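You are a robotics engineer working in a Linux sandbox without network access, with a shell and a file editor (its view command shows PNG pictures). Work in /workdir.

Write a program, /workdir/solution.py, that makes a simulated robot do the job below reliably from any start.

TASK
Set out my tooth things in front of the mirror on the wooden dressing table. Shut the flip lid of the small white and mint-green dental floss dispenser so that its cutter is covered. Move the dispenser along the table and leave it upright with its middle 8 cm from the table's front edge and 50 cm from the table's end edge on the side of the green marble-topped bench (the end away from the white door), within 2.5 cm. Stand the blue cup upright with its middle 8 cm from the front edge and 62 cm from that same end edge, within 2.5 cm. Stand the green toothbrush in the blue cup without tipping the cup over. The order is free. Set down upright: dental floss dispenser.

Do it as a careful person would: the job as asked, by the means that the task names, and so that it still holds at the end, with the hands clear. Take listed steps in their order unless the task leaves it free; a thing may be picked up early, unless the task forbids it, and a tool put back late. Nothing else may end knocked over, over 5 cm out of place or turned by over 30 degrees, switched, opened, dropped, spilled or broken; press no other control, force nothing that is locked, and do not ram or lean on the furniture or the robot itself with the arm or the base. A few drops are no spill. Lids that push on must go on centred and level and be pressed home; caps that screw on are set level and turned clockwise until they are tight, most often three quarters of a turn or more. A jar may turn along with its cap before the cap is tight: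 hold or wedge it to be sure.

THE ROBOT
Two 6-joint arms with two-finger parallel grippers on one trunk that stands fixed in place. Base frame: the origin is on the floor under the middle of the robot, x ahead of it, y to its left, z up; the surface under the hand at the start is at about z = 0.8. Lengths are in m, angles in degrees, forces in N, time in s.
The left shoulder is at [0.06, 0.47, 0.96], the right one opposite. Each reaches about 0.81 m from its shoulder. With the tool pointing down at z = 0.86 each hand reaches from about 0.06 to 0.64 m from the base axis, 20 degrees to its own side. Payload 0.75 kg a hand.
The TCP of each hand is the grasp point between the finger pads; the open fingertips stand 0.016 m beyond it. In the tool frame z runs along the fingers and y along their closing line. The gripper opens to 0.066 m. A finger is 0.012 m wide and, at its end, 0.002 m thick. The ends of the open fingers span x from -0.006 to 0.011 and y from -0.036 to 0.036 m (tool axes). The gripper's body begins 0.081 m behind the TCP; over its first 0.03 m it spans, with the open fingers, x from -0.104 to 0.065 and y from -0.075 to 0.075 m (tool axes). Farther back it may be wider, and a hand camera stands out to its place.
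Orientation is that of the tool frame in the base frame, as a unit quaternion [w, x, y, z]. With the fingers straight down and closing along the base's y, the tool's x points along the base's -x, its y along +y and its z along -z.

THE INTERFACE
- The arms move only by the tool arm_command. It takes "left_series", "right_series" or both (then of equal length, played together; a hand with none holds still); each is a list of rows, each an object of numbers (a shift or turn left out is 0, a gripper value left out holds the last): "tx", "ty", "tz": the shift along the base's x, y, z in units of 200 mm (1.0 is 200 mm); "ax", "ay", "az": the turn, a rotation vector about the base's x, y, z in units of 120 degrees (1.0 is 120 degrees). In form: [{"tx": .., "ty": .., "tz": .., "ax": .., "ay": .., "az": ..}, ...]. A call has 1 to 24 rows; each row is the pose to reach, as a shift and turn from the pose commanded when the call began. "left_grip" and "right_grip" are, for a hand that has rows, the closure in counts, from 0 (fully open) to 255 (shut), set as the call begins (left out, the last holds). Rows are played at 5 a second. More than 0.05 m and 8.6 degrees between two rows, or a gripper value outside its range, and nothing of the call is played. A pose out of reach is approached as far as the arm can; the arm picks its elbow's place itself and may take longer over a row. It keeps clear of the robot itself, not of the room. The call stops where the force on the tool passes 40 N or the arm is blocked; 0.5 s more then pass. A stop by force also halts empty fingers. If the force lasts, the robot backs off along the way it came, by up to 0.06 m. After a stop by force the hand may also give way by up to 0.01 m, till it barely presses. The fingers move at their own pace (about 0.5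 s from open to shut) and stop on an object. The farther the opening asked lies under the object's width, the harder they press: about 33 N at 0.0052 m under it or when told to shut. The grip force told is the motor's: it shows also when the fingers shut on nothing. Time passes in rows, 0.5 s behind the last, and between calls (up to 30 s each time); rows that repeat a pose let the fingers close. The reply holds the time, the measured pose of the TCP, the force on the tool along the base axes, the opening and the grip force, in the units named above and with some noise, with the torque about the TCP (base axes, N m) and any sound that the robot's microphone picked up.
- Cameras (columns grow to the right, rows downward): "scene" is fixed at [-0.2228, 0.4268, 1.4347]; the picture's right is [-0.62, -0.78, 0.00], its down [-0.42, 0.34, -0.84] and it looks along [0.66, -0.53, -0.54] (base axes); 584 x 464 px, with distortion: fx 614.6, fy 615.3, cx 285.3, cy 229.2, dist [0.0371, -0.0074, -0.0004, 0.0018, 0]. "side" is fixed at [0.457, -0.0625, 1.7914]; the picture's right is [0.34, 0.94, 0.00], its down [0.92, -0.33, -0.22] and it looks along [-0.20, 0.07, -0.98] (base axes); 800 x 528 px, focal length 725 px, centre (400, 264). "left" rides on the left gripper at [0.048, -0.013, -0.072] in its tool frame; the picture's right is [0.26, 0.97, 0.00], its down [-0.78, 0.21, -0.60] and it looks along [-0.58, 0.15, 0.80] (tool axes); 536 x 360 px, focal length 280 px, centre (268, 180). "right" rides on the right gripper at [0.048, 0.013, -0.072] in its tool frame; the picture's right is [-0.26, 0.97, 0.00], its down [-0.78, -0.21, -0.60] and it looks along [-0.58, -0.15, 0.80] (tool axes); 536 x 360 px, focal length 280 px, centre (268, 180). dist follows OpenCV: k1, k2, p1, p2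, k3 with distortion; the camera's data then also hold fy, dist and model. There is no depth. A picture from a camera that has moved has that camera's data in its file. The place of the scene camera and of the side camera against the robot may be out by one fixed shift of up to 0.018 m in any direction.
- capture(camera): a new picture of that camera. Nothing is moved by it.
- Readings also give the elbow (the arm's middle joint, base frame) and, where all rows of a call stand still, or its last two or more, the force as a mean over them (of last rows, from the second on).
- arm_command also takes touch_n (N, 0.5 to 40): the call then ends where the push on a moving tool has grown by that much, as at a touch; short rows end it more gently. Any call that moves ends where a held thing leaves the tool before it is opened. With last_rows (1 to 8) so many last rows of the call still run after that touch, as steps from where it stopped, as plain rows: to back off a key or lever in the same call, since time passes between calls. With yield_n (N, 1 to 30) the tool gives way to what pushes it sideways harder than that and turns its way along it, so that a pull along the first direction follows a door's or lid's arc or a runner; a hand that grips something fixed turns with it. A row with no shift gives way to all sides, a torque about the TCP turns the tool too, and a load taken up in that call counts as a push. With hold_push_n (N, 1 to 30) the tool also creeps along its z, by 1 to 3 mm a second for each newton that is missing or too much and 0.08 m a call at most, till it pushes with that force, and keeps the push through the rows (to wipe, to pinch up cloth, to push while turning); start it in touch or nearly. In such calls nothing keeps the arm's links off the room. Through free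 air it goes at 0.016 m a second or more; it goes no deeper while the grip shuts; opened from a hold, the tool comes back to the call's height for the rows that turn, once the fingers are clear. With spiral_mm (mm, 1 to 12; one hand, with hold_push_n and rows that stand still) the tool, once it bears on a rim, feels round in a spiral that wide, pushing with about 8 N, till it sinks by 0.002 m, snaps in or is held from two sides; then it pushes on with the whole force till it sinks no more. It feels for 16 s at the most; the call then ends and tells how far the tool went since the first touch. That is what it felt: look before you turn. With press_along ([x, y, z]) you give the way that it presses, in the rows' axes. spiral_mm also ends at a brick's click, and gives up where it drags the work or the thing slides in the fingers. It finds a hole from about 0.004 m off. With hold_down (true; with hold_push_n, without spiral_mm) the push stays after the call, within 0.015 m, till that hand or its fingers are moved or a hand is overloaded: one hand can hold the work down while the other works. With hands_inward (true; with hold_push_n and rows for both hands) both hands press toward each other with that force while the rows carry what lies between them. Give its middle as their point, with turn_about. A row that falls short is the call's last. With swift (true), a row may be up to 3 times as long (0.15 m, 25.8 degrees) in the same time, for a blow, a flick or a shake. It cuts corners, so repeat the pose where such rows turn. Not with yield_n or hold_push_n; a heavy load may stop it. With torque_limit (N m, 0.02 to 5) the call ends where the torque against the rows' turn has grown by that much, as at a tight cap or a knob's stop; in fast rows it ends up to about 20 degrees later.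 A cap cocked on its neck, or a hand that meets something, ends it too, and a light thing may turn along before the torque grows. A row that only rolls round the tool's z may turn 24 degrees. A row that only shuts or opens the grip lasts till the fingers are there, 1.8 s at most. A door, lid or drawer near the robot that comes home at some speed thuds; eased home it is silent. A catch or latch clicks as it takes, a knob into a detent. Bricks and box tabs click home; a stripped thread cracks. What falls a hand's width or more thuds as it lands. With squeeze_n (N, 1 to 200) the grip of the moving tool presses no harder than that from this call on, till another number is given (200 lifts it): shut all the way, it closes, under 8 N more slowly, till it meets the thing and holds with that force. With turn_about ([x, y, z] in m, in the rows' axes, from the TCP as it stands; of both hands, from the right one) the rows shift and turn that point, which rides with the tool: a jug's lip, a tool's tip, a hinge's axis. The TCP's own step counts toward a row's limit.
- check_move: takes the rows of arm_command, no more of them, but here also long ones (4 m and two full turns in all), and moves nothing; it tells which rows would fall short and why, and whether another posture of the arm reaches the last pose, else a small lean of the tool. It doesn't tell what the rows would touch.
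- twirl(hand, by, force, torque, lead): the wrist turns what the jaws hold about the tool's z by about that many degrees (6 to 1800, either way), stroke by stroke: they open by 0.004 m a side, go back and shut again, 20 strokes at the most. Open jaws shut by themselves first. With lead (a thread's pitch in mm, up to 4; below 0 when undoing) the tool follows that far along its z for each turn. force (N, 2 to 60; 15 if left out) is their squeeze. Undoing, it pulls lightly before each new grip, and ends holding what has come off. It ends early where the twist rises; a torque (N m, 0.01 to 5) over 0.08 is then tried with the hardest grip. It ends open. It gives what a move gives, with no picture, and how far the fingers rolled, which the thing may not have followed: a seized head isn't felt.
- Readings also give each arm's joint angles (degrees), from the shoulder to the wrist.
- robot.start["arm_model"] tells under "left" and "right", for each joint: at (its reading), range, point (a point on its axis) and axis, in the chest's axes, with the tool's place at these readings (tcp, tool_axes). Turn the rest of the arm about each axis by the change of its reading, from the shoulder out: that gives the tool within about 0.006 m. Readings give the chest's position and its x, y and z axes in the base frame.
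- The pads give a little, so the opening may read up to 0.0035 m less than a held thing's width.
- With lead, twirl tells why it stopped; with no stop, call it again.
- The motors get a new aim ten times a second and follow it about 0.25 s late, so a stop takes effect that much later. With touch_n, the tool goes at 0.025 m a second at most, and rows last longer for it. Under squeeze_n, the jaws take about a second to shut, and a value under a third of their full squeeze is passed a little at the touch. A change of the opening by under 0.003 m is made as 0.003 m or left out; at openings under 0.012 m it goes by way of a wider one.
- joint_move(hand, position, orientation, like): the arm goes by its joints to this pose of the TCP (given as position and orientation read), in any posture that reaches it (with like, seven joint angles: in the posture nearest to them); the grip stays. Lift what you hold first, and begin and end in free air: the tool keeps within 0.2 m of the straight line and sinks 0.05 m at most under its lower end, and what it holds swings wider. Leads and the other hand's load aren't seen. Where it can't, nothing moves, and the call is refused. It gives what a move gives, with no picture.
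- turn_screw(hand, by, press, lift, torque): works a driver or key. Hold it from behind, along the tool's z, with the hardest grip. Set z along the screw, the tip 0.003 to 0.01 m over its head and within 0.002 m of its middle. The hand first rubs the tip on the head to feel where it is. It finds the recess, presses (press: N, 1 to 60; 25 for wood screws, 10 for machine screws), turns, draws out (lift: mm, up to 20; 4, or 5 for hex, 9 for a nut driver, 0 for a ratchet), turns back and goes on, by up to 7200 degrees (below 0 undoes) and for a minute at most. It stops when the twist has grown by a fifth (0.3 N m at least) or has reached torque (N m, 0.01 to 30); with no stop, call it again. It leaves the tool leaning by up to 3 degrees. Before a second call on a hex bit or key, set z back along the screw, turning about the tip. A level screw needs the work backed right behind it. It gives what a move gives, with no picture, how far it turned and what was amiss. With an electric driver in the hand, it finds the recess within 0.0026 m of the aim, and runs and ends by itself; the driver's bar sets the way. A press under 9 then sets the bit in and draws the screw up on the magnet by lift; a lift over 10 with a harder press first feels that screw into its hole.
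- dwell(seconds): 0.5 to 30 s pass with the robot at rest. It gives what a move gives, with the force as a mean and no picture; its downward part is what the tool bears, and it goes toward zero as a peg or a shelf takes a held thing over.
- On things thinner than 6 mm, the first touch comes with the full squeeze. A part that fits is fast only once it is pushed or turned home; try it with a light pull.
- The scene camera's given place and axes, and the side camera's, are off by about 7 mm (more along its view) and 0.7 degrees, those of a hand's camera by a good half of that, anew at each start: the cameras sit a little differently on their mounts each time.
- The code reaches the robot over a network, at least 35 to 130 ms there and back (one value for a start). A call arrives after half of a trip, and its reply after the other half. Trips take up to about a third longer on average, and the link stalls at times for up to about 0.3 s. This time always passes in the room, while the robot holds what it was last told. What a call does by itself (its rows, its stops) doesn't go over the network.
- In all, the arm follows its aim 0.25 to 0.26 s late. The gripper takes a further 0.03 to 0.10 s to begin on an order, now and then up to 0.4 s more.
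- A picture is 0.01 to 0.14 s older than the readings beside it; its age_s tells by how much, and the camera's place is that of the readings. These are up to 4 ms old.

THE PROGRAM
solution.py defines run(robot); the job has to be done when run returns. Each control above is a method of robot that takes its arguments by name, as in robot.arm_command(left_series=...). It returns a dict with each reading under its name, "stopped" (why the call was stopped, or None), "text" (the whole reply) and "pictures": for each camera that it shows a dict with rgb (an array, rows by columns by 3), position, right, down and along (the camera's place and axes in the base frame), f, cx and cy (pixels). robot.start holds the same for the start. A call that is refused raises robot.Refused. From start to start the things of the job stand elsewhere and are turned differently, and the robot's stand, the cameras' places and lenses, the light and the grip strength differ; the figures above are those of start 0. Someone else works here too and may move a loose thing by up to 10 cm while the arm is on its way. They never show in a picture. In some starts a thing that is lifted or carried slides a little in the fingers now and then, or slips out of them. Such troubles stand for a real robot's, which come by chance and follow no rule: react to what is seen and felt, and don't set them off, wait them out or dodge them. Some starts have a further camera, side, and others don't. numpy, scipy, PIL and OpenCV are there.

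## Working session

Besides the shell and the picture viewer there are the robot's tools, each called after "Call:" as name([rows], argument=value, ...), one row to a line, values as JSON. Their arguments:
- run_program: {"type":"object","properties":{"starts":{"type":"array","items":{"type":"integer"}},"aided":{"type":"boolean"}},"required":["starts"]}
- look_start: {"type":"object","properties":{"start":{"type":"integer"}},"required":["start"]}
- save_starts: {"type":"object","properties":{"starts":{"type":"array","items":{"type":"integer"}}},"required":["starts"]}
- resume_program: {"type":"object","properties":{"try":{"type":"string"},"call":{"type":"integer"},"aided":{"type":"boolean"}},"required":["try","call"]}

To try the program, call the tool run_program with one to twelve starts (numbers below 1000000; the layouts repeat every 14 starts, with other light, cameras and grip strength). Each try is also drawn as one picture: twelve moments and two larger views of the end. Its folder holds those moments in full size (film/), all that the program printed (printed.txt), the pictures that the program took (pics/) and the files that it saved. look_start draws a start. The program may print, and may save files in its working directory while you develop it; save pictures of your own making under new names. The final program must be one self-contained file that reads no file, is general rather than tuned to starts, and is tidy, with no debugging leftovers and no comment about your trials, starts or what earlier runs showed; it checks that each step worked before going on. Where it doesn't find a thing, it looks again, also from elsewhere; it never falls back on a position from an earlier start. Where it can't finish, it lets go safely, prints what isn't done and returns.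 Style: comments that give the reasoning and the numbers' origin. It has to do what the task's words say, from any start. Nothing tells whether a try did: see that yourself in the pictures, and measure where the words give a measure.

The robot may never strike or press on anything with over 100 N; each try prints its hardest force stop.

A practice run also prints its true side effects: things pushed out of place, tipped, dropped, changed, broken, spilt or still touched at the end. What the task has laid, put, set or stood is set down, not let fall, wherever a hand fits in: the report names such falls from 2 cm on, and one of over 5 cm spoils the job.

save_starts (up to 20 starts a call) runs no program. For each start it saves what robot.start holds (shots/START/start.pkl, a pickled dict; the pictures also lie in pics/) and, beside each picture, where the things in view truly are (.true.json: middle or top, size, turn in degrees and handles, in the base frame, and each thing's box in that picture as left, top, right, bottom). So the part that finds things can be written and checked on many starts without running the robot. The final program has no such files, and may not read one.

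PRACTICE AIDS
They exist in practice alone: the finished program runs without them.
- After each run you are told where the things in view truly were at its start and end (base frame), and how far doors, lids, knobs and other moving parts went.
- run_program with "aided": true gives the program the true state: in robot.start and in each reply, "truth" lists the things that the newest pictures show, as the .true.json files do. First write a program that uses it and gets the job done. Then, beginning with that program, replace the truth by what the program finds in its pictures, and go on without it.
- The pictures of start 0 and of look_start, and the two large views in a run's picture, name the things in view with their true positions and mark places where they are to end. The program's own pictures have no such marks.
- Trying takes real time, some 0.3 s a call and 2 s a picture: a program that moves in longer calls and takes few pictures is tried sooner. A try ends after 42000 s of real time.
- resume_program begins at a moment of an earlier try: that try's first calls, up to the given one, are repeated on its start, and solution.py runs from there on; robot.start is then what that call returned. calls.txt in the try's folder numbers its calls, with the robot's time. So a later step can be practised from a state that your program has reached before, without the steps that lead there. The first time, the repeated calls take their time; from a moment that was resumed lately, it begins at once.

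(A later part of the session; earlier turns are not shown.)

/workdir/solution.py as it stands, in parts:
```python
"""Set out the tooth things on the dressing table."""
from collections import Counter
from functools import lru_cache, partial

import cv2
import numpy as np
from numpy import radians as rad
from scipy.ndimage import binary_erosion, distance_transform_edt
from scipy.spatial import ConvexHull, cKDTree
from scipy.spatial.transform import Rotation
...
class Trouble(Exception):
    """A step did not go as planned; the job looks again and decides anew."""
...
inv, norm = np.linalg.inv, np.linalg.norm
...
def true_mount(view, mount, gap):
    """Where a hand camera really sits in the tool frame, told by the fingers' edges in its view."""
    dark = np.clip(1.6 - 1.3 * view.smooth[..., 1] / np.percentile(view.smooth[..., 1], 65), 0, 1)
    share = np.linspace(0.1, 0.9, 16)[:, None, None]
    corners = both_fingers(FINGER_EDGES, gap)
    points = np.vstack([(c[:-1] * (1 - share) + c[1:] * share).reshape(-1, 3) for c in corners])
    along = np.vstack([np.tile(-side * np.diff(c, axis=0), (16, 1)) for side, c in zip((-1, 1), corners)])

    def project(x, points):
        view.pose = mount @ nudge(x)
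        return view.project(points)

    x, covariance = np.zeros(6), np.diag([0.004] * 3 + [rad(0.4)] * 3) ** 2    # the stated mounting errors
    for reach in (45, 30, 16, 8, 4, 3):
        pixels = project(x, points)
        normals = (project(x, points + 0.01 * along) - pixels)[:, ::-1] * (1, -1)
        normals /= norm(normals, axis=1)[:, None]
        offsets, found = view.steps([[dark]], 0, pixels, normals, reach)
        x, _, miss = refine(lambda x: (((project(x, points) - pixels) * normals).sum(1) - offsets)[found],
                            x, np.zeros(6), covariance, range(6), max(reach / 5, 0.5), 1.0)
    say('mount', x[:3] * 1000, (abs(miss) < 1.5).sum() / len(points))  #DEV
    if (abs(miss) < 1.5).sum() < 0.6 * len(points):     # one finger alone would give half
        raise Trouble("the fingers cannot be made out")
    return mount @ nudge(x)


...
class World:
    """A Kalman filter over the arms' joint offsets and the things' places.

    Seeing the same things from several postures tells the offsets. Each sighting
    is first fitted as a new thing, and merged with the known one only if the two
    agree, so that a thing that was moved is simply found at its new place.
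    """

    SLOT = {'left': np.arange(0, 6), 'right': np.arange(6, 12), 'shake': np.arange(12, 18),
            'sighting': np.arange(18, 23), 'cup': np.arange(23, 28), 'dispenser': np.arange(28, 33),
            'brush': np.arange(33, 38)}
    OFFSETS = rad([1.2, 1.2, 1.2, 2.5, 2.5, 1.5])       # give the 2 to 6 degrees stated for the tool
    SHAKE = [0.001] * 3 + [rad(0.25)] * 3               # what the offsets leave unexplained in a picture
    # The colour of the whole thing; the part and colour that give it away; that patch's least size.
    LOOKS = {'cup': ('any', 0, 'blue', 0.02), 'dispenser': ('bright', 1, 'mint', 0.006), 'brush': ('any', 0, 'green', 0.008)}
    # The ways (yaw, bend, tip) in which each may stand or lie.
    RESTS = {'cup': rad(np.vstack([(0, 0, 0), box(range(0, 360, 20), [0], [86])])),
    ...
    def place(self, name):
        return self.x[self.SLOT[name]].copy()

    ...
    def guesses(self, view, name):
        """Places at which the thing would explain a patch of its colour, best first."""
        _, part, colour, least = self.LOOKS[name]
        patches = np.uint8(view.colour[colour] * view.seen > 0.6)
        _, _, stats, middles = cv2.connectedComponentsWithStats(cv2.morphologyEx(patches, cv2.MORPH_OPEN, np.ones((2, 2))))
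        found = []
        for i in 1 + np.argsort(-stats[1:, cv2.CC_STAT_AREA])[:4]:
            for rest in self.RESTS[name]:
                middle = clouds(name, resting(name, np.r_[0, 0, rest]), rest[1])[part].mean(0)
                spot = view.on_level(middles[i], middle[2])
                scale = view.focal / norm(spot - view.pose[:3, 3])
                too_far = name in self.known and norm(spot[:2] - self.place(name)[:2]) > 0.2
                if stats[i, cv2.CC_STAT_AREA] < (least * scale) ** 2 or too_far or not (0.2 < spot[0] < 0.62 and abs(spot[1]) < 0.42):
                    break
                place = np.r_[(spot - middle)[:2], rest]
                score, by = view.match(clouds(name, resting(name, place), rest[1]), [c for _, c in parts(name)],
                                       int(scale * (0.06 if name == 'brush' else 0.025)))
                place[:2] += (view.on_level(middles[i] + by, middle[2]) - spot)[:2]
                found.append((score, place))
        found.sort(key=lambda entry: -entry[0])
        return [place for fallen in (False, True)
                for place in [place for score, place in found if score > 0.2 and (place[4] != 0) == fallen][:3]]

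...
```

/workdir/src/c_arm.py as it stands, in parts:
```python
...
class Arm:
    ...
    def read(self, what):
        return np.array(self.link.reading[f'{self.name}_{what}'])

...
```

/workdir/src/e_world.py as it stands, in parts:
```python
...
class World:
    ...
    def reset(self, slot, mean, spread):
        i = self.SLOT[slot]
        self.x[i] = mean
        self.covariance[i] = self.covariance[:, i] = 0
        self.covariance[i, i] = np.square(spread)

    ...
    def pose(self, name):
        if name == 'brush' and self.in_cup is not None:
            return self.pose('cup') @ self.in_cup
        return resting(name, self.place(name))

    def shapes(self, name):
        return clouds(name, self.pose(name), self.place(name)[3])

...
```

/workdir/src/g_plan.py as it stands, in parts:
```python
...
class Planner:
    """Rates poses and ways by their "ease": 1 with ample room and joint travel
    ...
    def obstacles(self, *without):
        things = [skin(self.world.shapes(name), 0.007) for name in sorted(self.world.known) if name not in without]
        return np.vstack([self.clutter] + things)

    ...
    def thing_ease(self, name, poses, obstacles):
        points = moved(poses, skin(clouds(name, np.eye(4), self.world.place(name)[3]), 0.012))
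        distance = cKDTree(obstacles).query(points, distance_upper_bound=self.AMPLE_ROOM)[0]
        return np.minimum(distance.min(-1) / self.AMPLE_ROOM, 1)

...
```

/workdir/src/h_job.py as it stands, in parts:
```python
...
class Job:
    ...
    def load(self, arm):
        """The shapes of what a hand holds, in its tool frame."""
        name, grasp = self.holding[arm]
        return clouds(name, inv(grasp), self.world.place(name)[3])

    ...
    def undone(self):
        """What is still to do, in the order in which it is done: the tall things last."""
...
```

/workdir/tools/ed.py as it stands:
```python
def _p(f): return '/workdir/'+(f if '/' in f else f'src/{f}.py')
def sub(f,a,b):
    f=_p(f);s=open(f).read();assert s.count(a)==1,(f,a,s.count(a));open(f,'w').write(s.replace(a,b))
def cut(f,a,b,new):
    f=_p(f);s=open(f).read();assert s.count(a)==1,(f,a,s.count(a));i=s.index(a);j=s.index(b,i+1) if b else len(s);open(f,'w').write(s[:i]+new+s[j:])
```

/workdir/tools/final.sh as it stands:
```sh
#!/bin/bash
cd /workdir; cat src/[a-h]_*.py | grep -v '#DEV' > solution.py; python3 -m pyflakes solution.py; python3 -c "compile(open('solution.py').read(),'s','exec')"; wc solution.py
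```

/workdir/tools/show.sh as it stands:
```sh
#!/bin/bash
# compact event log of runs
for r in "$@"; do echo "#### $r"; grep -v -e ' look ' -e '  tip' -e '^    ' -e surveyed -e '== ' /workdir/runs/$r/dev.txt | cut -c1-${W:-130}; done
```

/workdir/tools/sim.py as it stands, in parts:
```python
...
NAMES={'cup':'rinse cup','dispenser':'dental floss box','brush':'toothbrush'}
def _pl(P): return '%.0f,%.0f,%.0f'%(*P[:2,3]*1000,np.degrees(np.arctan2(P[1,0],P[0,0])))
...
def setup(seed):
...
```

Call:
run_program(starts=[89,93,94,95,96,97], aided=true)

```text
start 89: the program ran to its end; ended at 293 s after 210 calls; force stops 0; side effects: none; picture: runs/021_start89/film.png
truly, at the start (base frame, m): dental floss box lid middle [0.371, -0.114, 0.842], turned to 110.0 degrees (shut 0.0, open 130.0); dental floss box middle [0.357, -0.105, 0.818], turned -124.0 degrees; dressing table top [0.362, -0.11, 0.8], turned -90.0 degrees; rinse cup middle [0.44, -0.148, 0.843], turned -110.0 degrees; toothbrush middle [0.438, 0.137, 0.808], turned -85.0 degrees; curling iron switch middle [0.396, -0.28, 0.841], slid to 0.0 (shut 0.0, open 0.022); curling iron middle [0.513, -0.28, 0.821], turned 0.0 degrees; curling iron clamp middle [0.546, -0.28, 0.844], turned to -0.0 degrees (shut 0.0, open 25.0); nail polish bottle cap middle [0.574, -0.128, 0.855], turned -85.0 degrees; curling iron cord middle [0.548, -0.329, 0.809]; nail polish bottle cap middle [0.574, -0.092, 0.855], turned -82.0 degrees; mirror face middle [0.623, 0.05, 1.035], turned to 0.0 degrees (shut 0.0, open 40.0); nail polish bottle middle [0.574, -0.128, 0.825], turned -85.0 degrees; hair wax jar lid middle [0.4, 0.332, 0.843], turned -91.0 degrees; nail polish bottle cap middle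 [0.61, -0.128, 0.855], turned -81.0 degrees; nail polish bottle middle [0.574, -0.092, 0.825], turned -82.0 degrees
truly, at the end (base frame, m): dental floss box lid middle [0.36, 0.108, 0.842], turned to -0.0 degrees (shut 0.0, open 130.0); dental floss box middle [0.36, 0.108, 0.818], turned -178.0 degrees; dressing table top [0.362, -0.11, 0.8], turned -90.0 degrees; rinse cup middle [0.354, -0.013, 0.843], turned -110.0 degrees; toothbrush middle [0.351, -0.037, 0.888], turned -97.0 degrees; lipstick cap middle [0.36, 0.47, 0.847], turned -94.0 degrees; lipstick cap middle [0.391, 0.471, 0.847], turned -89.0 degrees; lipstick middle [0.36, 0.47, 0.832], turned -94.0 degrees; lipstick cap middle [0.42, 0.47, 0.847], turned -84.0 degrees; hair wax jar lid middle [0.4, 0.332, 0.843], turned -91.0 degrees; lipstick middle [0.391, 0.471, 0.832], turned -89.0 degrees; claw hair clip jaw middle [0.396, 0.412, 0.815], turned to -0.0 degrees (shut 0.0, open 38.0); lipstick middle [0.42, 0.47, 0.832], turned -84.0 degrees; hair wax jar middle [0.4, 0.332, 0.823], turned -91.0 degrees; claw hair clip middle [0.416, 0.411, 0.822], turned -92.0 degrees; curling iron switch middle [0.396, -0.28, 0.841], slid to 0.0 (shut 0.0, open 0.022)
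truly, parts that move: dental floss box lid turns from 0 (shut) to 130 (open) degrees: 110 at the start, -0 to 110.1 on the way, -0 at the end; curling iron switch slides from 0 (shut) to 22 (open) mm: 0 at the start, 0 to 0 on the way, 0 at the end; curling iron clamp turns from 0 (shut) to 25 (open) degrees: -0 at the start, -0 to -0 on the way, -0 at the end; mirror face turns from 0 (shut) to 40 (open) degrees: 0 at the start, 0 to 0 on the way, 0 at the end; hair dryer switch slides from 0 (shut) to 24 (open) mm: -0 at the start, -0 to -0 on the way, -0 at the end; lighted mirror dial turns from 0 (shut) to 120 (open) degrees: 0 at the start, 0 to 0 on the way, 0 at the end; center dresser drawer slides from 0 (shut) to 328 (open) mm: 0 at the start, 0 to 0 on the way, 0 at the end; heated roller set switch slides from 0 (shut) to 16 (open) mm: 0 at the start, 0 to 0 on the way, 0 at the end
The tooth things are set out.

start 93: the program ran to its end; ended at 318 s after 224 calls; force stops 0; side effects: none; picture: runs/021_start93/film.png
truly, at the start (base frame, m): dental floss box lid middle [0.387, -0.12, 0.842], turned to 110.0 degrees (shut 0.0, open 130.0); dental floss box middle [0.38, -0.105, 0.818], turned -154.0 degrees; dressing table top [0.362, -0.06, 0.8], turned -90.0 degrees; rinse cup middle [0.431, 0.034, 0.843], turned -23.0 degrees; toothbrush middle [0.441, 0.12, 0.808], turned -180.0 degrees; curling iron switch middle [0.396, -0.23, 0.841], slid to 0.0 (shut 0.0, open 0.022); mirror face middle [0.623, 0.1, 1.035], turned to 0.0 degrees (shut 0.0, open 40.0); hair wax jar lid middle [0.4, 0.382, 0.843], turned -91.0 degrees; hair wax jar middle [0.4, 0.382, 0.823], turned -91.0 degrees; curling iron middle [0.513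, -0.23, 0.821], turned 0.0 degrees; lighted mirror dial middle [0.586, 0.1, 0.835], turned to 0.0 degrees (shut 0.0, open 120.0); curling iron clamp middle [0.546, -0.23, 0.844], turned to -0.0 degrees (shut 0.0, open 25.0); nail polish bottle cap middle [0.574, -0.078, 0.855], turned -85.0 degrees; nail polish bottle cap middle [0.574, -0.042, 0.855], turned -82.0 degrees; heated roller set switch middle [0.528, 0.39, 0.841], slid to 0.0 (shut 0.0, open 0.016); heated roller middle [0.577, 0.374, 0.861], turned -90.0 degrees
truly, at the end (base frame, m): dental floss box lid middle [0.354, 0.151, 0.842], turned to -0.0 degrees (shut 0.0, open 130.0); dental floss box middle [0.354, 0.15, 0.818], turned 166.0 degrees; dressing table top [0.362, -0.06, 0.8], turned -90.0 degrees; rinse cup middle [0.354, 0.034, 0.843], turned -22.0 degrees; toothbrush middle [0.337, 0.017, 0.888], turned -137.0 degrees; lipstick cap middle [0.36, 0.52, 0.847], turned -94.0 degrees; hair wax jar lid middle [0.4, 0.382, 0.843], turned -91.0 degrees; lipstick cap middle [0.391, 0.521, 0.847], turned -89.0 degrees; lipstick middle [0.36, 0.52, 0.832], turned -94.0 degrees; lipstick cap middle [0.42, 0.52, 0.847], turned -84.0 degrees; hair wax jar middle [0.4, 0.382, 0.823], turned -91.0 degrees; hair dryer switch middle [0.393, -0.556, 0.843], slid to -0.0 (shut 0.0, open 0.024); claw hair clip jaw middle [0.396, 0.462, 0.815], turned to -0.0 degrees (shut 0.0, open 38.0); lipstick middle [0.391, 0.521, 0.832], turned -89.0 degrees; claw hair clip middle [0.416, 0.461, 0.822], turned -92.0 degrees; lipstick middle [0.42, 0.52, 0.832], turned -84.0 degrees
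truly, parts that move: dental floss box lid turns from 0 (shut) to 130 (open) degrees: 110 at the start, -0 to 110 on the way, -0 at the end; curling iron switch slides from 0 (shut) to 22 (open) mm: 0 at the start, 0 to 0 on the way, 0 at the end; mirror face turns from 0 (shut) to 40 (open) degrees: 0 at the start, 0 to 0 on the way, 0 at the end; lighted mirror dial turns from 0 (shut) to 120 (open) degrees: 0 at the start, 0 to 0 on the way, 0 at the end; curling iron clamp turns from 0 (shut) to 25 (open) degrees: -0 at the start, -0 to -0 on the way, -0 at the end; heated roller set switch slides from 0 (shut) to 16 (open) mm: 0 at the start, 0 to 0 on the way, 0 at the end; hair dryer switch slides from 0 (shut) to 24 (open) mm: -0 at the start, -0 to -0 on the way, -0 at the end; center dresser drawer slides from 0 (shut) to 328 (open) mm: 0 at the start, 0 to 0 on the way, 0 at the end
The tooth things are set out.

start 94: the program ran to its end; ended at 427 s after 305 calls; force stops 0; side effects: none; picture: runs/021_start94/film.png
truly, at the start (base frame, m): dental floss box lid middle [0.33, -0.073, 0.842], turned to 110.0 degrees (shut 0.0, open 130.0); dental floss box middle [0.344, -0.082, 0.818], turned 58.0 degrees; dressing table top [0.412, -0.06, 0.8], turned -90.0 degrees; rinse cup middle [0.474, -0.078, 0.843], turned 0.0 degrees; toothbrush middle [0.453, 0.088, 0.808], turned 89.0 degrees; curling iron switch middle [0.446, -0.23, 0.841], slid to 0.0 (shut 0.0, open 0.022); curling iron middle [0.563, -0.23, 0.821], turned 0.0 degrees; curling iron clamp middle [0.596, -0.23, 0.844], turned to -0.0 degrees (shut 0.0, open 25.0); nail polish bottle cap middle [0.624, -0.078, 0.855], turned -85.0 degrees; hair wax jar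 lid middle [0.45, 0.382, 0.843], turned -91.0 degrees; nail polish bottle cap middle [0.624, -0.042, 0.855], turned -82.0 degrees; curling iron cord middle [0.598, -0.279, 0.809]; mirror face middle [0.673, 0.1, 1.035], turned to 0.0 degrees (shut 0.0, open 40.0); nail polish bottle middle [0.624, -0.078, 0.825], turned -85.0 degrees; hair wax jar middle [0.45, 0.382, 0.823], turned -91.0 degrees; nail polish bottle cap middle [0.66, -0.078, 0.855], turned -81.0 degrees
truly, at the end (base frame, m): dental floss box lid middle [0.4, 0.158, 0.842], turned to -0.0 degrees (shut 0.0, open 130.0); dental floss box middle [0.4, 0.159, 0.818], turned 0.0 degrees; dressing table top [0.412, -0.06, 0.8], turned -90.0 degrees; rinse cup middle [0.396, 0.032, 0.843], turned -8.0 degrees; toothbrush middle [0.396, 0.056, 0.889], turned 90.0 degrees; lipstick cap middle [0.41, 0.52, 0.847], turned -94.0 degrees; hair wax jar lid middle [0.45, 0.382, 0.843], turned -91.0 degrees; lipstick cap middle [0.441, 0.521, 0.847], turned -89.0 degrees; lipstick middle [0.41, 0.52, 0.832], turned -94.0 degrees; hair wax jar middle [0.45, 0.382, 0.823], turned -91.0 degrees; hair dryer switch middle [0.443, -0.556, 0.843], slid to -0.0 (shut 0.0, open 0.024); lipstick cap middle [0.47, 0.52, 0.847], turned -84.0 degrees; claw hair clip jaw middle [0.446, 0.462, 0.815], turned to -0.0 degrees (shut 0.0, open 38.0); lipstick middle [0.441, 0.521, 0.832], turned -89.0 degrees; claw hair clip middle [0.466, 0.461, 0.822], turned -92.0 degrees; lipstick middle [0.47, 0.52, 0.832], turned -84.0 degrees
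truly, parts that move: dental floss box lid turns from 0 (shut) to 130 (open) degrees: 110 at the start, -0 to 110.1 on the way, -0 at the end; curling iron switch slides from 0 (shut) to 22 (open) mm: 0 at the start, 0 to 0 on the way, 0 at the end; curling iron clamp turns from 0 (shut) to 25 (open) degrees: -0 at the start, -0 to -0 on the way, -0 at the end; mirror face turns from 0 (shut) to 40 (open) degrees: 0 at the start, 0 to 0 on the way, 0 at the end; hair dryer switch slides from 0 (shut) to 24 (open) mm: -0 at the start, -0 to -0 on the way, -0 at the end; lighted mirror dial turns from 0 (shut) to 120 (open) degrees: 0 at the start, 0 to 0 on the way, 0 at the end; center dresser drawer slides from 0 (shut) to 328 (open) mm: 0 at the start, 0 to 0 on the way, 0 at the end; heated roller set switch slides from 0 (shut) to 16 (open) mm: 0 at the start, 0 to 0 on the way, 0 at the end
Looking again: the brush is not where it was.
The tooth things are set out.

start 95: the program ran to its end; ended at 315 s after 231 calls; force stops 0; side effects: none; picture: runs/021_start95/film.png
truly, at the start (base frame, m): dental floss box lid middle [0.301, -0.071, 0.842], turned to 110.0 degrees (shut 0.0, open 130.0); dental floss box middle [0.317, -0.07, 0.818], turned 93.0 degrees; dressing table top [0.362, -0.16, 0.8], turned -90.0 degrees; rinse cup middle [0.431, -0.189, 0.843], turned 5.0 degrees; toothbrush middle [0.436, 0.083, 0.808], turned -112.0 degrees; curling iron switch middle [0.396, -0.33, 0.841], slid to 0.0 (shut 0.0, open 0.022); curling iron middle [0.513, -0.33, 0.821], turned 0.0 degrees; curling iron clamp middle [0.546, -0.33, 0.844], turned to -0.0 degrees (shut 0.0, open 25.0); curling iron cord middle [0.548, -0.379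, 0.809]; nail polish bottle cap middle [0.574, -0.178, 0.855], turned -85.0 degrees; nail polish bottle cap middle [0.574, -0.142, 0.855], turned -82.0 degrees; hair wax jar lid middle [0.4, 0.282, 0.843], turned -91.0 degrees; nail polish bottle cap middle [0.61, -0.178, 0.855], turned -81.0 degrees; nail polish bottle middle [0.574, -0.178, 0.825], turned -85.0 degrees; hair wax jar middle [0.4, 0.282, 0.823], turned -91.0 degrees; nail polish bottle cap middle [0.61, -0.143, 0.855], turned -94.0 degrees
truly, at the end (base frame, m): dental floss box lid middle [0.353, 0.059, 0.842], turned to -0.0 degrees (shut 0.0, open 130.0); dental floss box middle [0.353, 0.059, 0.818], turned 0.0 degrees; dressing table top [0.362, -0.16, 0.8], turned -90.0 degrees; rinse cup middle [0.351, -0.059, 0.843], turned 7.0 degrees; toothbrush middle [0.345, -0.082, 0.888], turned -107.0 degrees; lipstick cap middle [0.36, 0.42, 0.847], turned -94.0 degrees; lipstick cap middle [0.391, 0.421, 0.847], turned -89.0 degrees; lipstick middle [0.36, 0.42, 0.832], turned -94.0 degrees; lipstick cap middle [0.42, 0.42, 0.847], turned -84.0 degrees; lipstick middle [0.391, 0.421, 0.832], turned -89.0 degrees; curling iron switch middle [0.396, -0.33, 0.841], slid to 0.0 (shut 0.0, open 0.022); eye shadow compact lid middle [0.39, 0.482, 0.815], turned to -0.0 degrees (shut 0.0, open 115.0); lipstick middle [0.42, 0.42, 0.832], turned -84.0 degrees; claw hair clip jaw middle [0.396, 0.362, 0.815], turned to -0.0 degrees (shut 0.0, open 38.0); hair wax jar lid middle [0.4, 0.282, 0.843], turned -91.0 degrees; eye shadow compact middle [0.391, 0.482, 0.805], turned -89.0 degrees
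truly, parts that move: dental floss box lid turns from 0 (shut) to 130 (open) degrees: 110 at the start, -0 to 110.1 on the way, -0 at the end; curling iron switch slides from 0 (shut) to 22 (open) mm: 0 at the start, 0 to 0 on the way, 0 at the end; curling iron clamp turns from 0 (shut) to 25 (open) degrees: -0 at the start, -0 to -0 on the way, -0 at the end; mirror face turns from 0 (shut) to 40 (open) degrees: 0 at the start, 0 to 0 on the way, 0 at the end; lighted mirror dial turns from 0 (shut) to 120 (open) degrees: 0 at the start, 0 to 0 on the way, 0 at the end; heated roller set switch slides from 0 (shut) to 16 (open) mm: 0 at the start, 0 to 0 on the way, 0 at the end; claw hair clip jaw turns from 0 (shut) to 38 (open) degrees: -0 at the start, -0 to -0 on the way, -0 at the end; eye shadow compact lid turns from 0 (shut) to 115 (open) degrees: -0 at the start, -0 to -0 on the way, -0 at the end
The tooth things are set out.

start 96: the program ran to its end; ended at 326 s after 229 calls; force stops 0; side effects: none; picture: runs/021_start96/film.png
truly, at the start (base frame, m): dental floss box lid middle [0.291, -0.103, 0.842], turned to 110.0 degrees (shut 0.0, open 130.0); dental floss box middle [0.303, -0.091, 0.818], turned 136.0 degrees; dressing table top [0.362, -0.11, 0.8], turned -90.0 degrees; rinse cup middle [0.426, -0.14, 0.843], turned 1.0 degrees; toothbrush middle [0.381, 0.058, 0.808], turned -170.0 degrees; curling iron switch middle [0.396, -0.28, 0.841], slid to 0.0 (shut 0.0, open 0.022); mirror face middle [0.623, 0.05, 1.035], turned to 0.0 degrees (shut 0.0, open 40.0); curling iron middle [0.513, -0.28, 0.821], turned 0.0 degrees; curling iron clamp middle [0.546, -0.28, 0.844], turned to -0.0 degrees (shut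 0.0, open 25.0); nail polish bottle cap middle [0.574, -0.128, 0.855], turned -85.0 degrees; nail polish bottle cap middle [0.574, -0.092, 0.855], turned -82.0 degrees; hair wax jar lid middle [0.4, 0.332, 0.843], turned -91.0 degrees; lighted mirror dial middle [0.586, 0.05, 0.835], turned to 0.0 degrees (shut 0.0, open 120.0); nail polish bottle middle [0.574, -0.128, 0.825], turned -85.0 degrees; hair wax jar middle [0.4, 0.332, 0.823], turned -91.0 degrees; nail polish bottle cap middle [0.61, -0.128, 0.855], turned -81.0 degrees
truly, at the end (base frame, m): dental floss box lid middle [0.354, 0.106, 0.842], turned to -0.0 degrees (shut 0.0, open 130.0); dental floss box middle [0.354, 0.105, 0.818], turned -179.0 degrees; dressing table top [0.362, -0.11, 0.8], turned -90.0 degrees; rinse cup middle [0.35, -0.014, 0.843], turned 0.0 degrees; toothbrush middle [0.338, -0.035, 0.888], turned -118.0 degrees; lipstick cap middle [0.36, 0.47, 0.847], turned -94.0 degrees; lipstick cap middle [0.391, 0.471, 0.847], turned -89.0 degrees; lipstick middle [0.36, 0.47, 0.832], turned -94.0 degrees; lipstick cap middle [0.42, 0.47, 0.847], turned -84.0 degrees; hair wax jar lid middle [0.4, 0.332, 0.843], turned -91.0 degrees; lipstick middle [0.391, 0.471, 0.832], turned -89.0 degrees; claw hair clip jaw middle [0.396, 0.412, 0.815], turned to -0.0 degrees (shut 0.0, open 38.0); lipstick middle [0.42, 0.47, 0.832], turned -84.0 degrees; hair wax jar middle [0.4, 0.332, 0.823], turned -91.0 degrees; claw hair clip middle [0.416, 0.411, 0.822], turned -92.0 degrees; curling iron switch middle [0.396, -0.28, 0.841], slid to 0.0 (shut 0.0, open 0.022)
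truly, parts that move: dental floss box lid turns from 0 (shut) to 130 (open) degrees: 110 at the start, -0 to 110.1 on the way, -0 at the end; curling iron switch slides from 0 (shut) to 22 (open) mm: 0 at the start, 0 to 0 on the way, 0 at the end; mirror face turns from 0 (shut) to 40 (open) degrees: 0 at the start, 0 to 0 on the way, 0 at the end; curling iron clamp turns from 0 (shut) to 25 (open) degrees: -0 at the start, -0 to -0 on the way, -0 at the end; lighted mirror dial turns from 0 (shut) to 120 (open) degrees: 0 at the start, 0 to 0 on the way, 0 at the end; hair dryer switch slides from 0 (shut) to 24 (open) mm: -0 at the start, -0 to -0 on the way, -0 at the end; center dresser drawer slides from 0 (shut) to 328 (open) mm: 0 at the start, 0 to 0 on the way, 0 at the end; heated roller set switch slides from 0 (shut) to 16 (open) mm: 0 at the start, 0 to 0 on the way, 0 at the end
The tooth things are set out.

start 97: the program ran to its end; ended at 353 s after 251 calls; force stops 0; side effects: none; picture: runs/021_start97/film.png
truly, at the start (base frame, m): dental floss box lid middle [0.297, -0.127, 0.842], turned to 110.0 degrees (shut 0.0, open 130.0); dental floss box middle [0.313, -0.126, 0.818], turned 95.0 degrees; dressing table top [0.362, -0.16, 0.8], turned -90.0 degrees; rinse cup middle [0.39, -0.112, 0.843], turned -177.0 degrees; toothbrush middle [0.438, 0.098, 0.808], turned -111.0 degrees; curling iron switch middle [0.396, -0.33, 0.841], slid to 0.0 (shut 0.0, open 0.022); hair wax jar lid middle [0.4, 0.282, 0.843], turned -91.0 degrees; curling iron middle [0.513, -0.33, 0.821], turned 0.0 degrees; hair wax jar middle [0.4, 0.282, 0.823], turned -91.0 degrees; mirror face middle [0.623, 0.0, 1.035], turned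 to 0.0 degrees (shut 0.0, open 40.0); curling iron clamp middle [0.546, -0.33, 0.844], turned to -0.0 degrees (shut 0.0, open 25.0); nail polish bottle cap middle [0.574, -0.178, 0.855], turned -85.0 degrees; nail polish bottle cap middle [0.574, -0.142, 0.855], turned -82.0 degrees; nail polish bottle cap middle [0.61, -0.178, 0.855], turned -81.0 degrees; nail polish bottle middle [0.574, -0.178, 0.825], turned -85.0 degrees; lighted mirror dial middle [0.586, 0.0, 0.835], turned to 0.0 degrees (shut 0.0, open 120.0)
truly, at the end (base frame, m): dental floss box lid middle [0.353, 0.059, 0.842], turned to -0.0 degrees (shut 0.0, open 130.0); dental floss box middle [0.353, 0.059, 0.818], turned 0.0 degrees; dressing table top [0.362, -0.16, 0.8], turned -90.0 degrees; rinse cup middle [0.353, -0.058, 0.843], turned -176.0 degrees; toothbrush middle [0.349, -0.081, 0.889], turned -100.0 degrees; lipstick cap middle [0.36, 0.42, 0.847], turned -94.0 degrees; lipstick cap middle [0.391, 0.421, 0.847], turned -89.0 degrees; lipstick middle [0.36, 0.42, 0.832], turned -94.0 degrees; lipstick cap middle [0.42, 0.42, 0.847], turned -84.0 degrees; curling iron switch middle [0.396, -0.33, 0.841], slid to 0.0 (shut 0.0, open 0.022); lipstick middle [0.391, 0.421, 0.832], turned -89.0 degrees; eye shadow compact lid middle [0.39, 0.482, 0.815], turned to -0.0 degrees (shut 0.0, open 115.0); lipstick middle [0.42, 0.42, 0.832], turned -84.0 degrees; claw hair clip jaw middle [0.396, 0.362, 0.815], turned to -0.0 degrees (shut 0.0, open 38.0); hair wax jar lid middle [0.4, 0.282, 0.843], turned -91.0 degrees; eye shadow compact middle [0.391, 0.482, 0.805], turned -89.0 degrees
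truly, parts that move: dental floss box lid turns from 0 (shut) to 130 (open) degrees: 110 at the start, 0 to 110.1 on the way, -0 at the end; curling iron switch slides from 0 (shut) to 22 (open) mm: 0 at the start, 0 to 0 on the way, 0 at the end; mirror face turns from 0 (shut) to 40 (open) degrees: 0 at the start, 0 to 0 on the way, 0 at the end; curling iron clamp turns from 0 (shut) to 25 (open) degrees: -0 at the start, -0 to -0 on the way, -0 at the end; lighted mirror dial turns from 0 (shut) to 120 (open) degrees: 0 at the start, 0 to 0 on the way, 0 at the end; hair dryer switch slides from 0 (shut) to 24 (open) mm: -0 at the start, -0 to -0 on the way, -0 at the end; heated roller set switch slides from 0 (shut) to 16 (open) mm: 0 at the start, 0 to 0 on the way, 0 at the end; claw hair clip jaw turns from 0 (shut) to 38 (open) degrees: -0 at the start, -0 to -0 on the way, -0 at the end
The tooth things are set out.
```

```bash
cd /workdir; python3 tools/slips.py $(ls runs | grep ^021) | cut -c1-260; grep -h -e mount -e edge -e TROUBLE -e true_grasp runs/021*/dev.txt | cut -c1-100 | paste - - - - | cut -c1-220 | head -20; bash tools/show.sh 021_start94 | cut -c1-120
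```

```text
021_start89 
021_start93 [142-148] dispenser in left moved [-5.  1.  8.] tilt 3.0
021_start94 [206-214] cup in right moved [ 2.  2. -1.] tilt 7.0; [225-226] brush shifted [ -5. -84.   0.]
021_start95 
021_start96 [67-74] dispenser in left moved [-2. -1.  4.] tilt 3.0; [170-171] brush shifted [70. 62.  2.]
021_start97 [222-224] brush in left moved [-1.  1.  5.] tilt 0
[33] mount [ 5.0 -2.6 -3.0] 0.8645833333333334	[55] mount [ 0.8 -1.3 -3.8] 0.9791666666666666	[55] edge 0.27000000000000013 101.1193822324276	[55] edge 0.6060000000000002 33.80894613265991
[182] true_grasp [ 6.0 -4.0  1.0  0.9  0.7] changed ['cup', 'dispenser'] dist 0.21 mid off [-1.1 -0.	[33] mount [ 0.1  0.3  6.1] 1.0	[55] mount [ 0.6 -3.7 -5.3] 1.0	[55] edge 0.27400000000000013 40.059773199260235
[55] edge 0.6540000000000002 38.4055380821228	[199] true_grasp [ 0.0  0.0  1.0  1.0  1.0]  ['cup'] dist 0.23 mid off [-0.8 -3.4 -0.7]	[33] mount [-1.9  0.8  4.6] 0.9895833333333334	[55] mount [ 3.9 -3.1 -1.6] 1.0
[55] edge 0.31600000000000017 136.62127304077148	[55] edge 0.6600000000000003 38.232346415519714	[228] TROUBLE the brush is not where it was	[279] true_grasp [ 0.0  0.0  1.0  1.0  1.0]  ['cup'] dist 0.24 mid off [-4.0  2
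[33] mount [-0.1 -0.5 -0.3] 1.0	[55] mount [ 4.8  0.0 -0.0] 0.9791666666666666	[55] edge 0.27600000000000013 78.70203500986099	[55] edge 0.5620000000000002 61.17281532287598
[205] true_grasp [ 0.0  0.0  1.0  1.0  1.0]  ['cup'] dist 0.23 mid off [ 2.7 -0.2 -3.1]	[33] mount [ 1.9 -0.6  4.8] 1.0	[55] mount [ 3.5 -0.1  7.4] 0.96875	[55] edge 0.27400000000000013 64.24195006489754
[55] edge 0.6060000000000002 42.265885055065155	[201] true_grasp [ 0.0  0.0  1.0  1.0  1.0]  ['cup'] dist 0.23 mid off [ 0.8 -3.0  2.5]	[33] mount [-4.5  1.6  8.5] 0.9895833333333334	[55] mount [-0.2  1.0  6.6] 1.0
[55] edge 0.27400000000000013 72.2024884223938	[55] edge 0.5600000000000002 47.22085464000702	[226] true_grasp [ 2.0  0.0  1.0  1.0  0.9]  ['cup'] dist 0.23 mid off [ 2.5  3.1 -0.4]	
#### 021_start94
[33] mount [-1.9  0.8  4.6] 0.9895833333333334
[55] mount [ 3.9 -3.1 -1.6] 1.0
[55] edge 0.31600000000000017 136.62127304077148
[55] edge 0.6600000000000003 38.232346415519714
[55] plan dispenser 1s left head -32 tilt 30 to [ 376.0   80.0  818.0    0.0] lift 14
[70] grip left dispenser gap 0.039 err [-0.5  1.2  0.2]
[106] grip right dispenser gap 0.0387 err [ 0.6  1.0  2.1]
[125] HEARD click
[134] plan brush 2s left head -91 tilt 30 to [ 496.0   80.0  805.4   90.0] lift 14
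[151] grip left brush gap 0.01 err [-0.0 -0.5 -0.3]
[162] plan dispenser 1s left head -92 tilt 0 to [ 396.0  160.0  818.0    0.0] lift 14
[176] grip left dispenser gap 0.039 err [ 0.5 -0.2  2.1]
[188] plan cup 0s right head 21 tilt 25 to [ 396.0   40.0  800.0    0.0] lift 14
[206] grip right cup gap 0.0055 err [ 0.4  1.5  3.8]
[217] plan brush 1s left head -90 tilt 30 to [ 413.9   38.6  895.4   15.0] lift None
[228] TROUBLE the brush is not where it was
[230] plan brush 2s right head 90 tilt 35 to [ 376.0 -120.0  805.4   90.0] lift 14
[246] grip right brush gap 0.0099 err [-0.3  2.1 -0.0]
[258] plan brush 1s right head 180 tilt 0 to [ 392.0   55.3  895.4   90.0] lift None
[275] grip right brush gap 0.01 err [ 0.9  0.7  0.8]
[279] true_grasp [ 0.0  0.0  1.0  1.0  1.0]  ['cup'] dist 0.24 mid off [-4.0  2.3  0.4]
[297] standing False 0.0 [0.396, 0.056, 0.889] 90.0 60
[303] standing True 1.0 [0.396, 0.056, 0.889] 90.0 60
[305] END []
```

View /workdir/runs/021_start89/film.png

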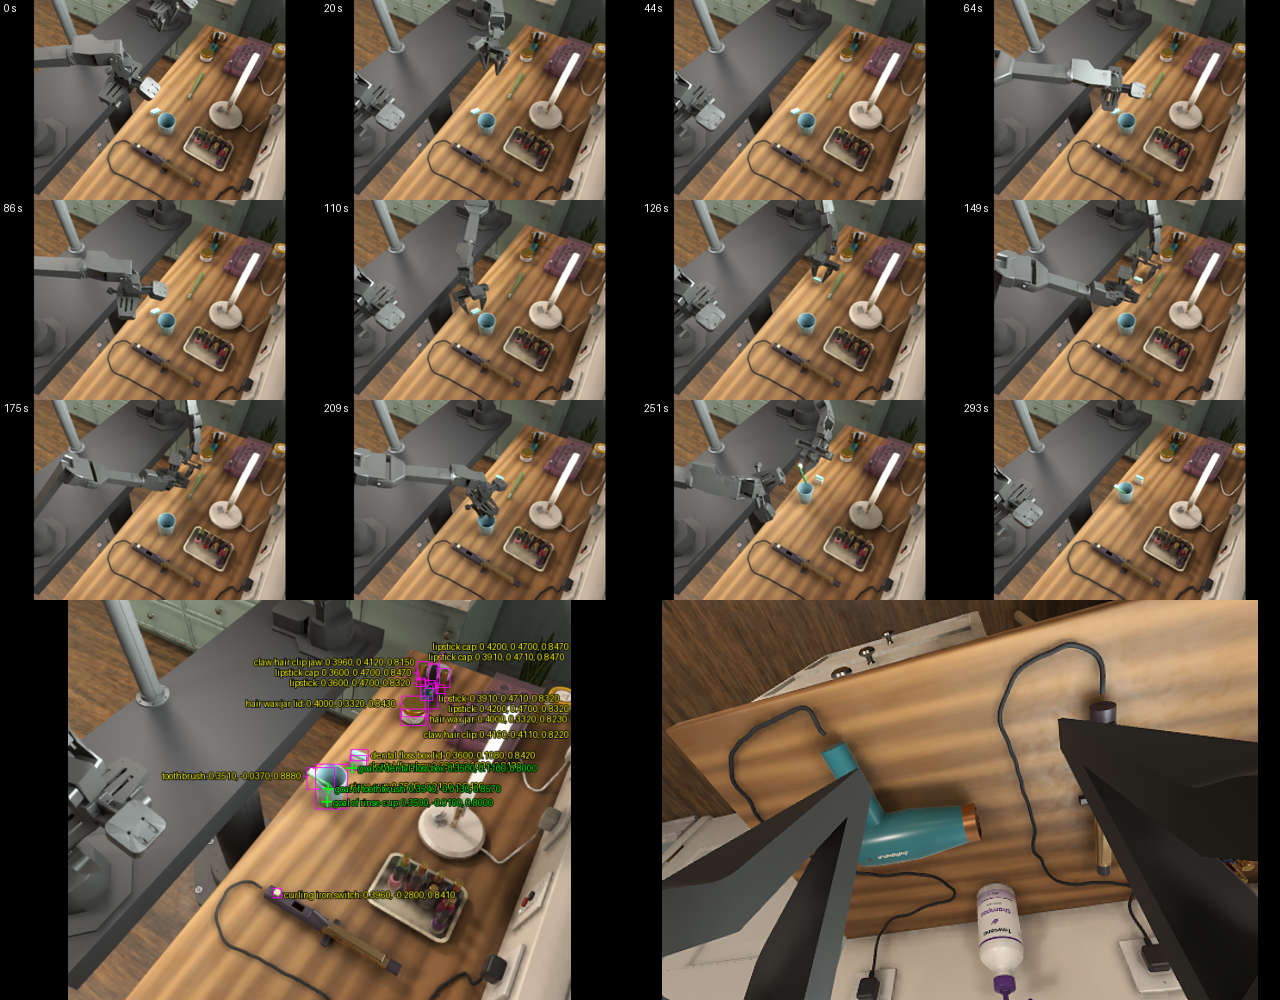

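```bash
cd /workdir; cat tools/sim.py | cut -c1-240; nproc
```

```text
# offline planning on true layouts; seeds >= 14 have one thing moved by up to 10 cm
import sys,pickle,time,glob,json
exec(''.join(open(f).read() for f in sorted(glob.glob('src/[a-h]_*.py'))))
np.set_printoptions(precision=0,suppress=True,linewidth=220,floatmode='fixed',sign=' ')
NAMES={'cup':'rinse cup','dispenser':'dental floss box','brush':'toothbrush'}
def _pl(P): return '%.0f,%.0f,%.0f'%(*P[:2,3]*1000,np.degrees(np.arctan2(P[1,0],P[0,0])))
def _tool(P): return '%.0f/%.0f'%(np.degrees(np.arctan2(P[1,2],P[0,2])),np.degrees(np.arccos(np.clip(-P[2,2],-1,1))))
class R: pass
say=lambda *a:0
class Sim(Job):
    def park(s,arm): pass
    def carry(s,name,arm,grasp,target,way):
        s.n=getattr(s,"n",0)+1
        if way is None: print(' BRUSH',arm.name[0],_tool(s.world.pose(name)@grasp),_tool(target@grasp),end=';');s.world.in_cup=inv(s.world.pose('cup'))@target;return
        print(' ',name[0],arm.name[0],_tool(s.world.pose(name)@grasp),_pl(target),'h%d'%round((way[-1,2,3]-target[2,3])*1000),end=';');s.world.expect(name,shift(*s.g.normal(0,.002,2))@target@turn('z',s.g.normal(0,.03)))
    def approach(s,arm,name,grasp,gap):
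        print(' LID',arm.name[0],end=';');s.world.x[31]=0;s.link.heard='click'
        raise StopIteration
def setup(seed):
    s=seed%14;T={}
    for f in glob.glob(f'shots/{s}/pics/*.true.json'):
        for t in json.load(open(f))['things']: T[t['name']]=t
    top=T['dressing table']['top'];f,e=np.r_[top[0]-.092,top[1]+.72]+np.random.default_rng(seed+999).normal(0,.004,2)
    r=R();r.start=pickle.load(open(f'shots/{s}/start.pkl','rb'));J=Sim(r);W=J.world;J.g=np.random.default_rng(seed)
    for n in NAMES: W.reset(n,np.r_[T[NAMES[n]]['centre'][:2],rad(T[NAMES[n]]['yaw']),rad(110)*(n=='dispenser'),0],.001);W.known.add(n)
    C=np.load('view/clutter.npy')+[f,e,0]
    J.planner=Planner(W,f,C);J.goals={name: np.array([f + d, e - a]) for name, (d, a) in J.GOALS.items()}
    print(seed,end=':')
    if seed>=14:
        g=np.random.default_rng(seed);n=list(NAMES)[g.integers(3)];p=W.place(n)
        while True:
            a=g.uniform(0,6.28);W.x[W.SLOT[n]]=p+np.r_[g.uniform(.04,.1)*np.array([np.cos(a),np.sin(a)]),g.uniform(-.5,.5),0,0]
            if J.planner.thing_ease(n,W.pose(n)[None],J.planner.obstacles(n))[0]>.5 and np.vstack(W.shapes(n))[:,0].min()>f+.005: break
        print(' moved',n[0],_pl(W.pose(n)),end=' |')
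    return J
if __name__=='__main__':
  for seed in map(int,sys.argv[1:]):
    J=setup(seed);t=time.time()
    for _ in range(12):
        try:
            if not J.undone(): break
            next(iter(J.undone().values()))()
        except StopIteration: pass
        except Trouble as x: print('  FAIL',x,end=';');J.world.known|=set(NAMES)
    else: print(' FAIL loop',end='')
    print(' %.0fs'%(time.time()-t),flush=True)
2
```

```bash
cd /workdir; cat > tools/sim2.py <<'E'
# offline planning on random fresh layouts and stands
import sys;sys.argv,args=sys.argv[:1],sys.argv[1:]
exec(open('/workdir/tools/sim.py').read().split("if __name__")[0])
import io,contextlib
def setup2(seed):
    g=np.random.default_rng(seed+5000)
    with contextlib.redirect_stdout(io.StringIO()): J=setup(seed%14)
    W=J.world;f=g.choice([.22,.27,.27,.32,.32,.37])+g.normal(0,.003);e=g.choice([.51,.56,.61,.66,.71])+g.normal(0,.003)
    J.planner=Planner(W,f,np.load('view/clutter.npy')+[f,e,0]);J.goals={name: np.array([f + d, e - a]) for name, (d, a) in J.GOALS.items()}
    W.known=set()
    for n,(xr,yr) in {'dispenser':((.29,.42),(-.16,.02)),'cup':((.36,.49),(-.2,.08)),'brush':((.36,.48),(0.02,.18))}.items():
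        for k in range(999):
            W.reset(n,np.r_[g.uniform(*xr)+max(f-.32,0),g.uniform(*yr),g.uniform(-3.14,3.14),rad(110)*(n=='dispenser'),0],.001)
            if J.planner.thing_ease(n,W.pose(n)[None],J.planner.obstacles(n))[0]>.9 and np.vstack(W.shapes(n))[:,0].min()>f+.005: break
        W.known.add(n)
    print(seed,'f%.2f e%.2f'%(f,e),*[n[0]+_pl(W.pose(n)) for n in NAMES],end=' |')
    return J
for seed in range(int(args[0]),int(args[1])):
    J=setup2(seed);t=time.time()
    for _ in range(12):
        try:
            if not J.undone(): break
            next(iter(J.undone().values()))()
        except StopIteration: pass
        except Trouble as x: print('  FAIL',str(x)[-12:],end=';');J.world.known|=set(NAMES)
    else: print(' FAIL loop',end='')
    print(' %.0fs'%(time.time()-t),flush=True)
E
export OMP_NUM_THREADS=1 OPENBLAS_NUM_THREADS=1; (timeout 550 python3 tools/sim2.py 0 70 > /tmp/s0.txt 2>&1 &  timeout 550 python3 tools/sim2.py 70 140 > /tmp/s1.txt 2>&1; wait); cat /tmp/s0.txt /tmp/s1.txt | wc -l; grep -h FAIL /tmp/s0.txt /tmp/s1.txt | cut -c1-260
```

```text
134
44 f0.22 e0.56 c418,72,0 d369,-10,6 b470,130,-82 |  d r 96/15 277,-40,0 h14; LID r;  FAIL ve the brush;  FAIL ve the brush;  b l -82/35 397,-160,-90 h28;  d l 89/0 297,62,0 h14;  c l -100/4 297,-58,0 h14; BRUSH r 92/30 135/38; 20s
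```

```bash
cd /workdir; cat > /tmp/e.py <<'E'
exec(open('/workdir/tools/ed.py').read())
sub('a_head','''"""Set out the tooth things on the dressing table."""
''','''"""Set out the tooth things on the dressing table.

The hand cameras first survey the table. That gives its edges, from which the goals
are measured, the things' places, the clutter, and the errors of the joints' readings.
From then on the program does the first step that its latest looks show undone:
shut the lid, place the dispenser, place the cup, stand the brush in it. So a thing
that was moved or has slipped needs no case of its own: it is found and taken again.
"""
''')
sub('d_view','''raise Trouble("the fingers cannot be made out")''',"raise Trouble('the fingers cannot be made out')")
sub('e_world','''                too_far = name in self.known and norm(spot[:2] - self.place(name)[:2]) > 0.2
                if stats[i, cv2.CC_STAT_AREA] < (least * scale) ** 2 or too_far or not (0.2 < spot[0] < 0.62 and abs(spot[1]) < 0.42):
                    break
''','''                in_reach = 0.2 < spot[0] < 0.62 and abs(spot[1]) < 0.42
                too_far = name in self.known and norm(spot[:2] - self.place(name)[:2]) > 0.2    # twice what it may be moved
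                if stats[i, cv2.CC_STAT_AREA] < (least * scale) ** 2 or too_far or not in_reach:
                    break
''')
sub('e_world','''    SLOT = {'left''','''    # "Shake" is the newest picture's own error of pose, "sighting" the thing being fitted in it.
    SLOT = {'left''')
E
python3 /tmp/e.py; bash tools/final.sh; grep -n -i -e DEV -e 'say(' -e 'note(' -e 'open(' -e truth -e 'start [0-9]' -e '\.info' -e pickle solution.py; awk 'length>135' solution.py | wc -l; awk '{print length}' solution.py | sort -n | tail -3
python3 - <<'E'
import ast,re
src=open('/workdir/solution.py').read();t=ast.parse(src)
names=set()
for n in ast.walk(t):
    if isinstance(n,(ast.FunctionDef,ast.ClassDef)): names.add(n.name)
    if isinstance(n,ast.Name) and isinstance(n.ctx,ast.Store): names.add(n.id)
    if isinstance(n,ast.Attribute) and isinstance(n.ctx,ast.Store): names.add(n.attr)
    if isinstance(n,ast.alias): names.add(n.asname or n.name)
print('once:',[n for n in names if len(re.findall(r'\b'+n+r'\b',src))<2])
for f in ast.walk(t):
    if isinstance(f,ast.FunctionDef):
        used={n.id for n in ast.walk(f) if isinstance(n,ast.Name) and isinstance(n.ctx,ast.Load)}
        st={n.id for n in ast.walk(f) if isinstance(n,ast.Name) and isinstance(n.ctx,ast.Store)}|{a.arg for a in f.args.args}
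        u=st-used-{'_'}
        if u: print(f.name,u)
import builtins
glob_={n.id for n in ast.walk(t) if isinstance(n,ast.Name) and isinstance(n.ctx,ast.Load)}-names-set(dir(builtins))-{a.arg for a in ast.walk(t) if isinstance(a,ast.arg)}
print('undefined?',glob_)
E
awk 'length>125 {print FILENAME": "FNR": "length}' src/* | tr '\n' ' '
```

```text
 1440  9245 76600 solution.py
720:        if name in self.known and change @ inv(doubt) @ change < 25:        # within five standard deviations
1
133
135
136
once: ['run']
true_grasp {'self'}
undefined? {'trouble', 'refusal', 'reason'}
src/c_arm.py: 60: 129 src/d_view.py: 82: 132 src/d_view.py: 165: 126 src/e_world.py: 21: 131 src/e_world.py: 81: 129 src/e_world.py: 152: 127 src/g_plan.py: 119: 130 src/g_plan.py: 143: 133 src/h_job.py: 38: 128 src/h_job.py: 137: 128 src/h_job.py: 198: 126 src/h_job.py: 199: 135 src/h_job.py: 272: 127 src/h_job.py: 401: 136 
python3.13: No module named pyflakes
```

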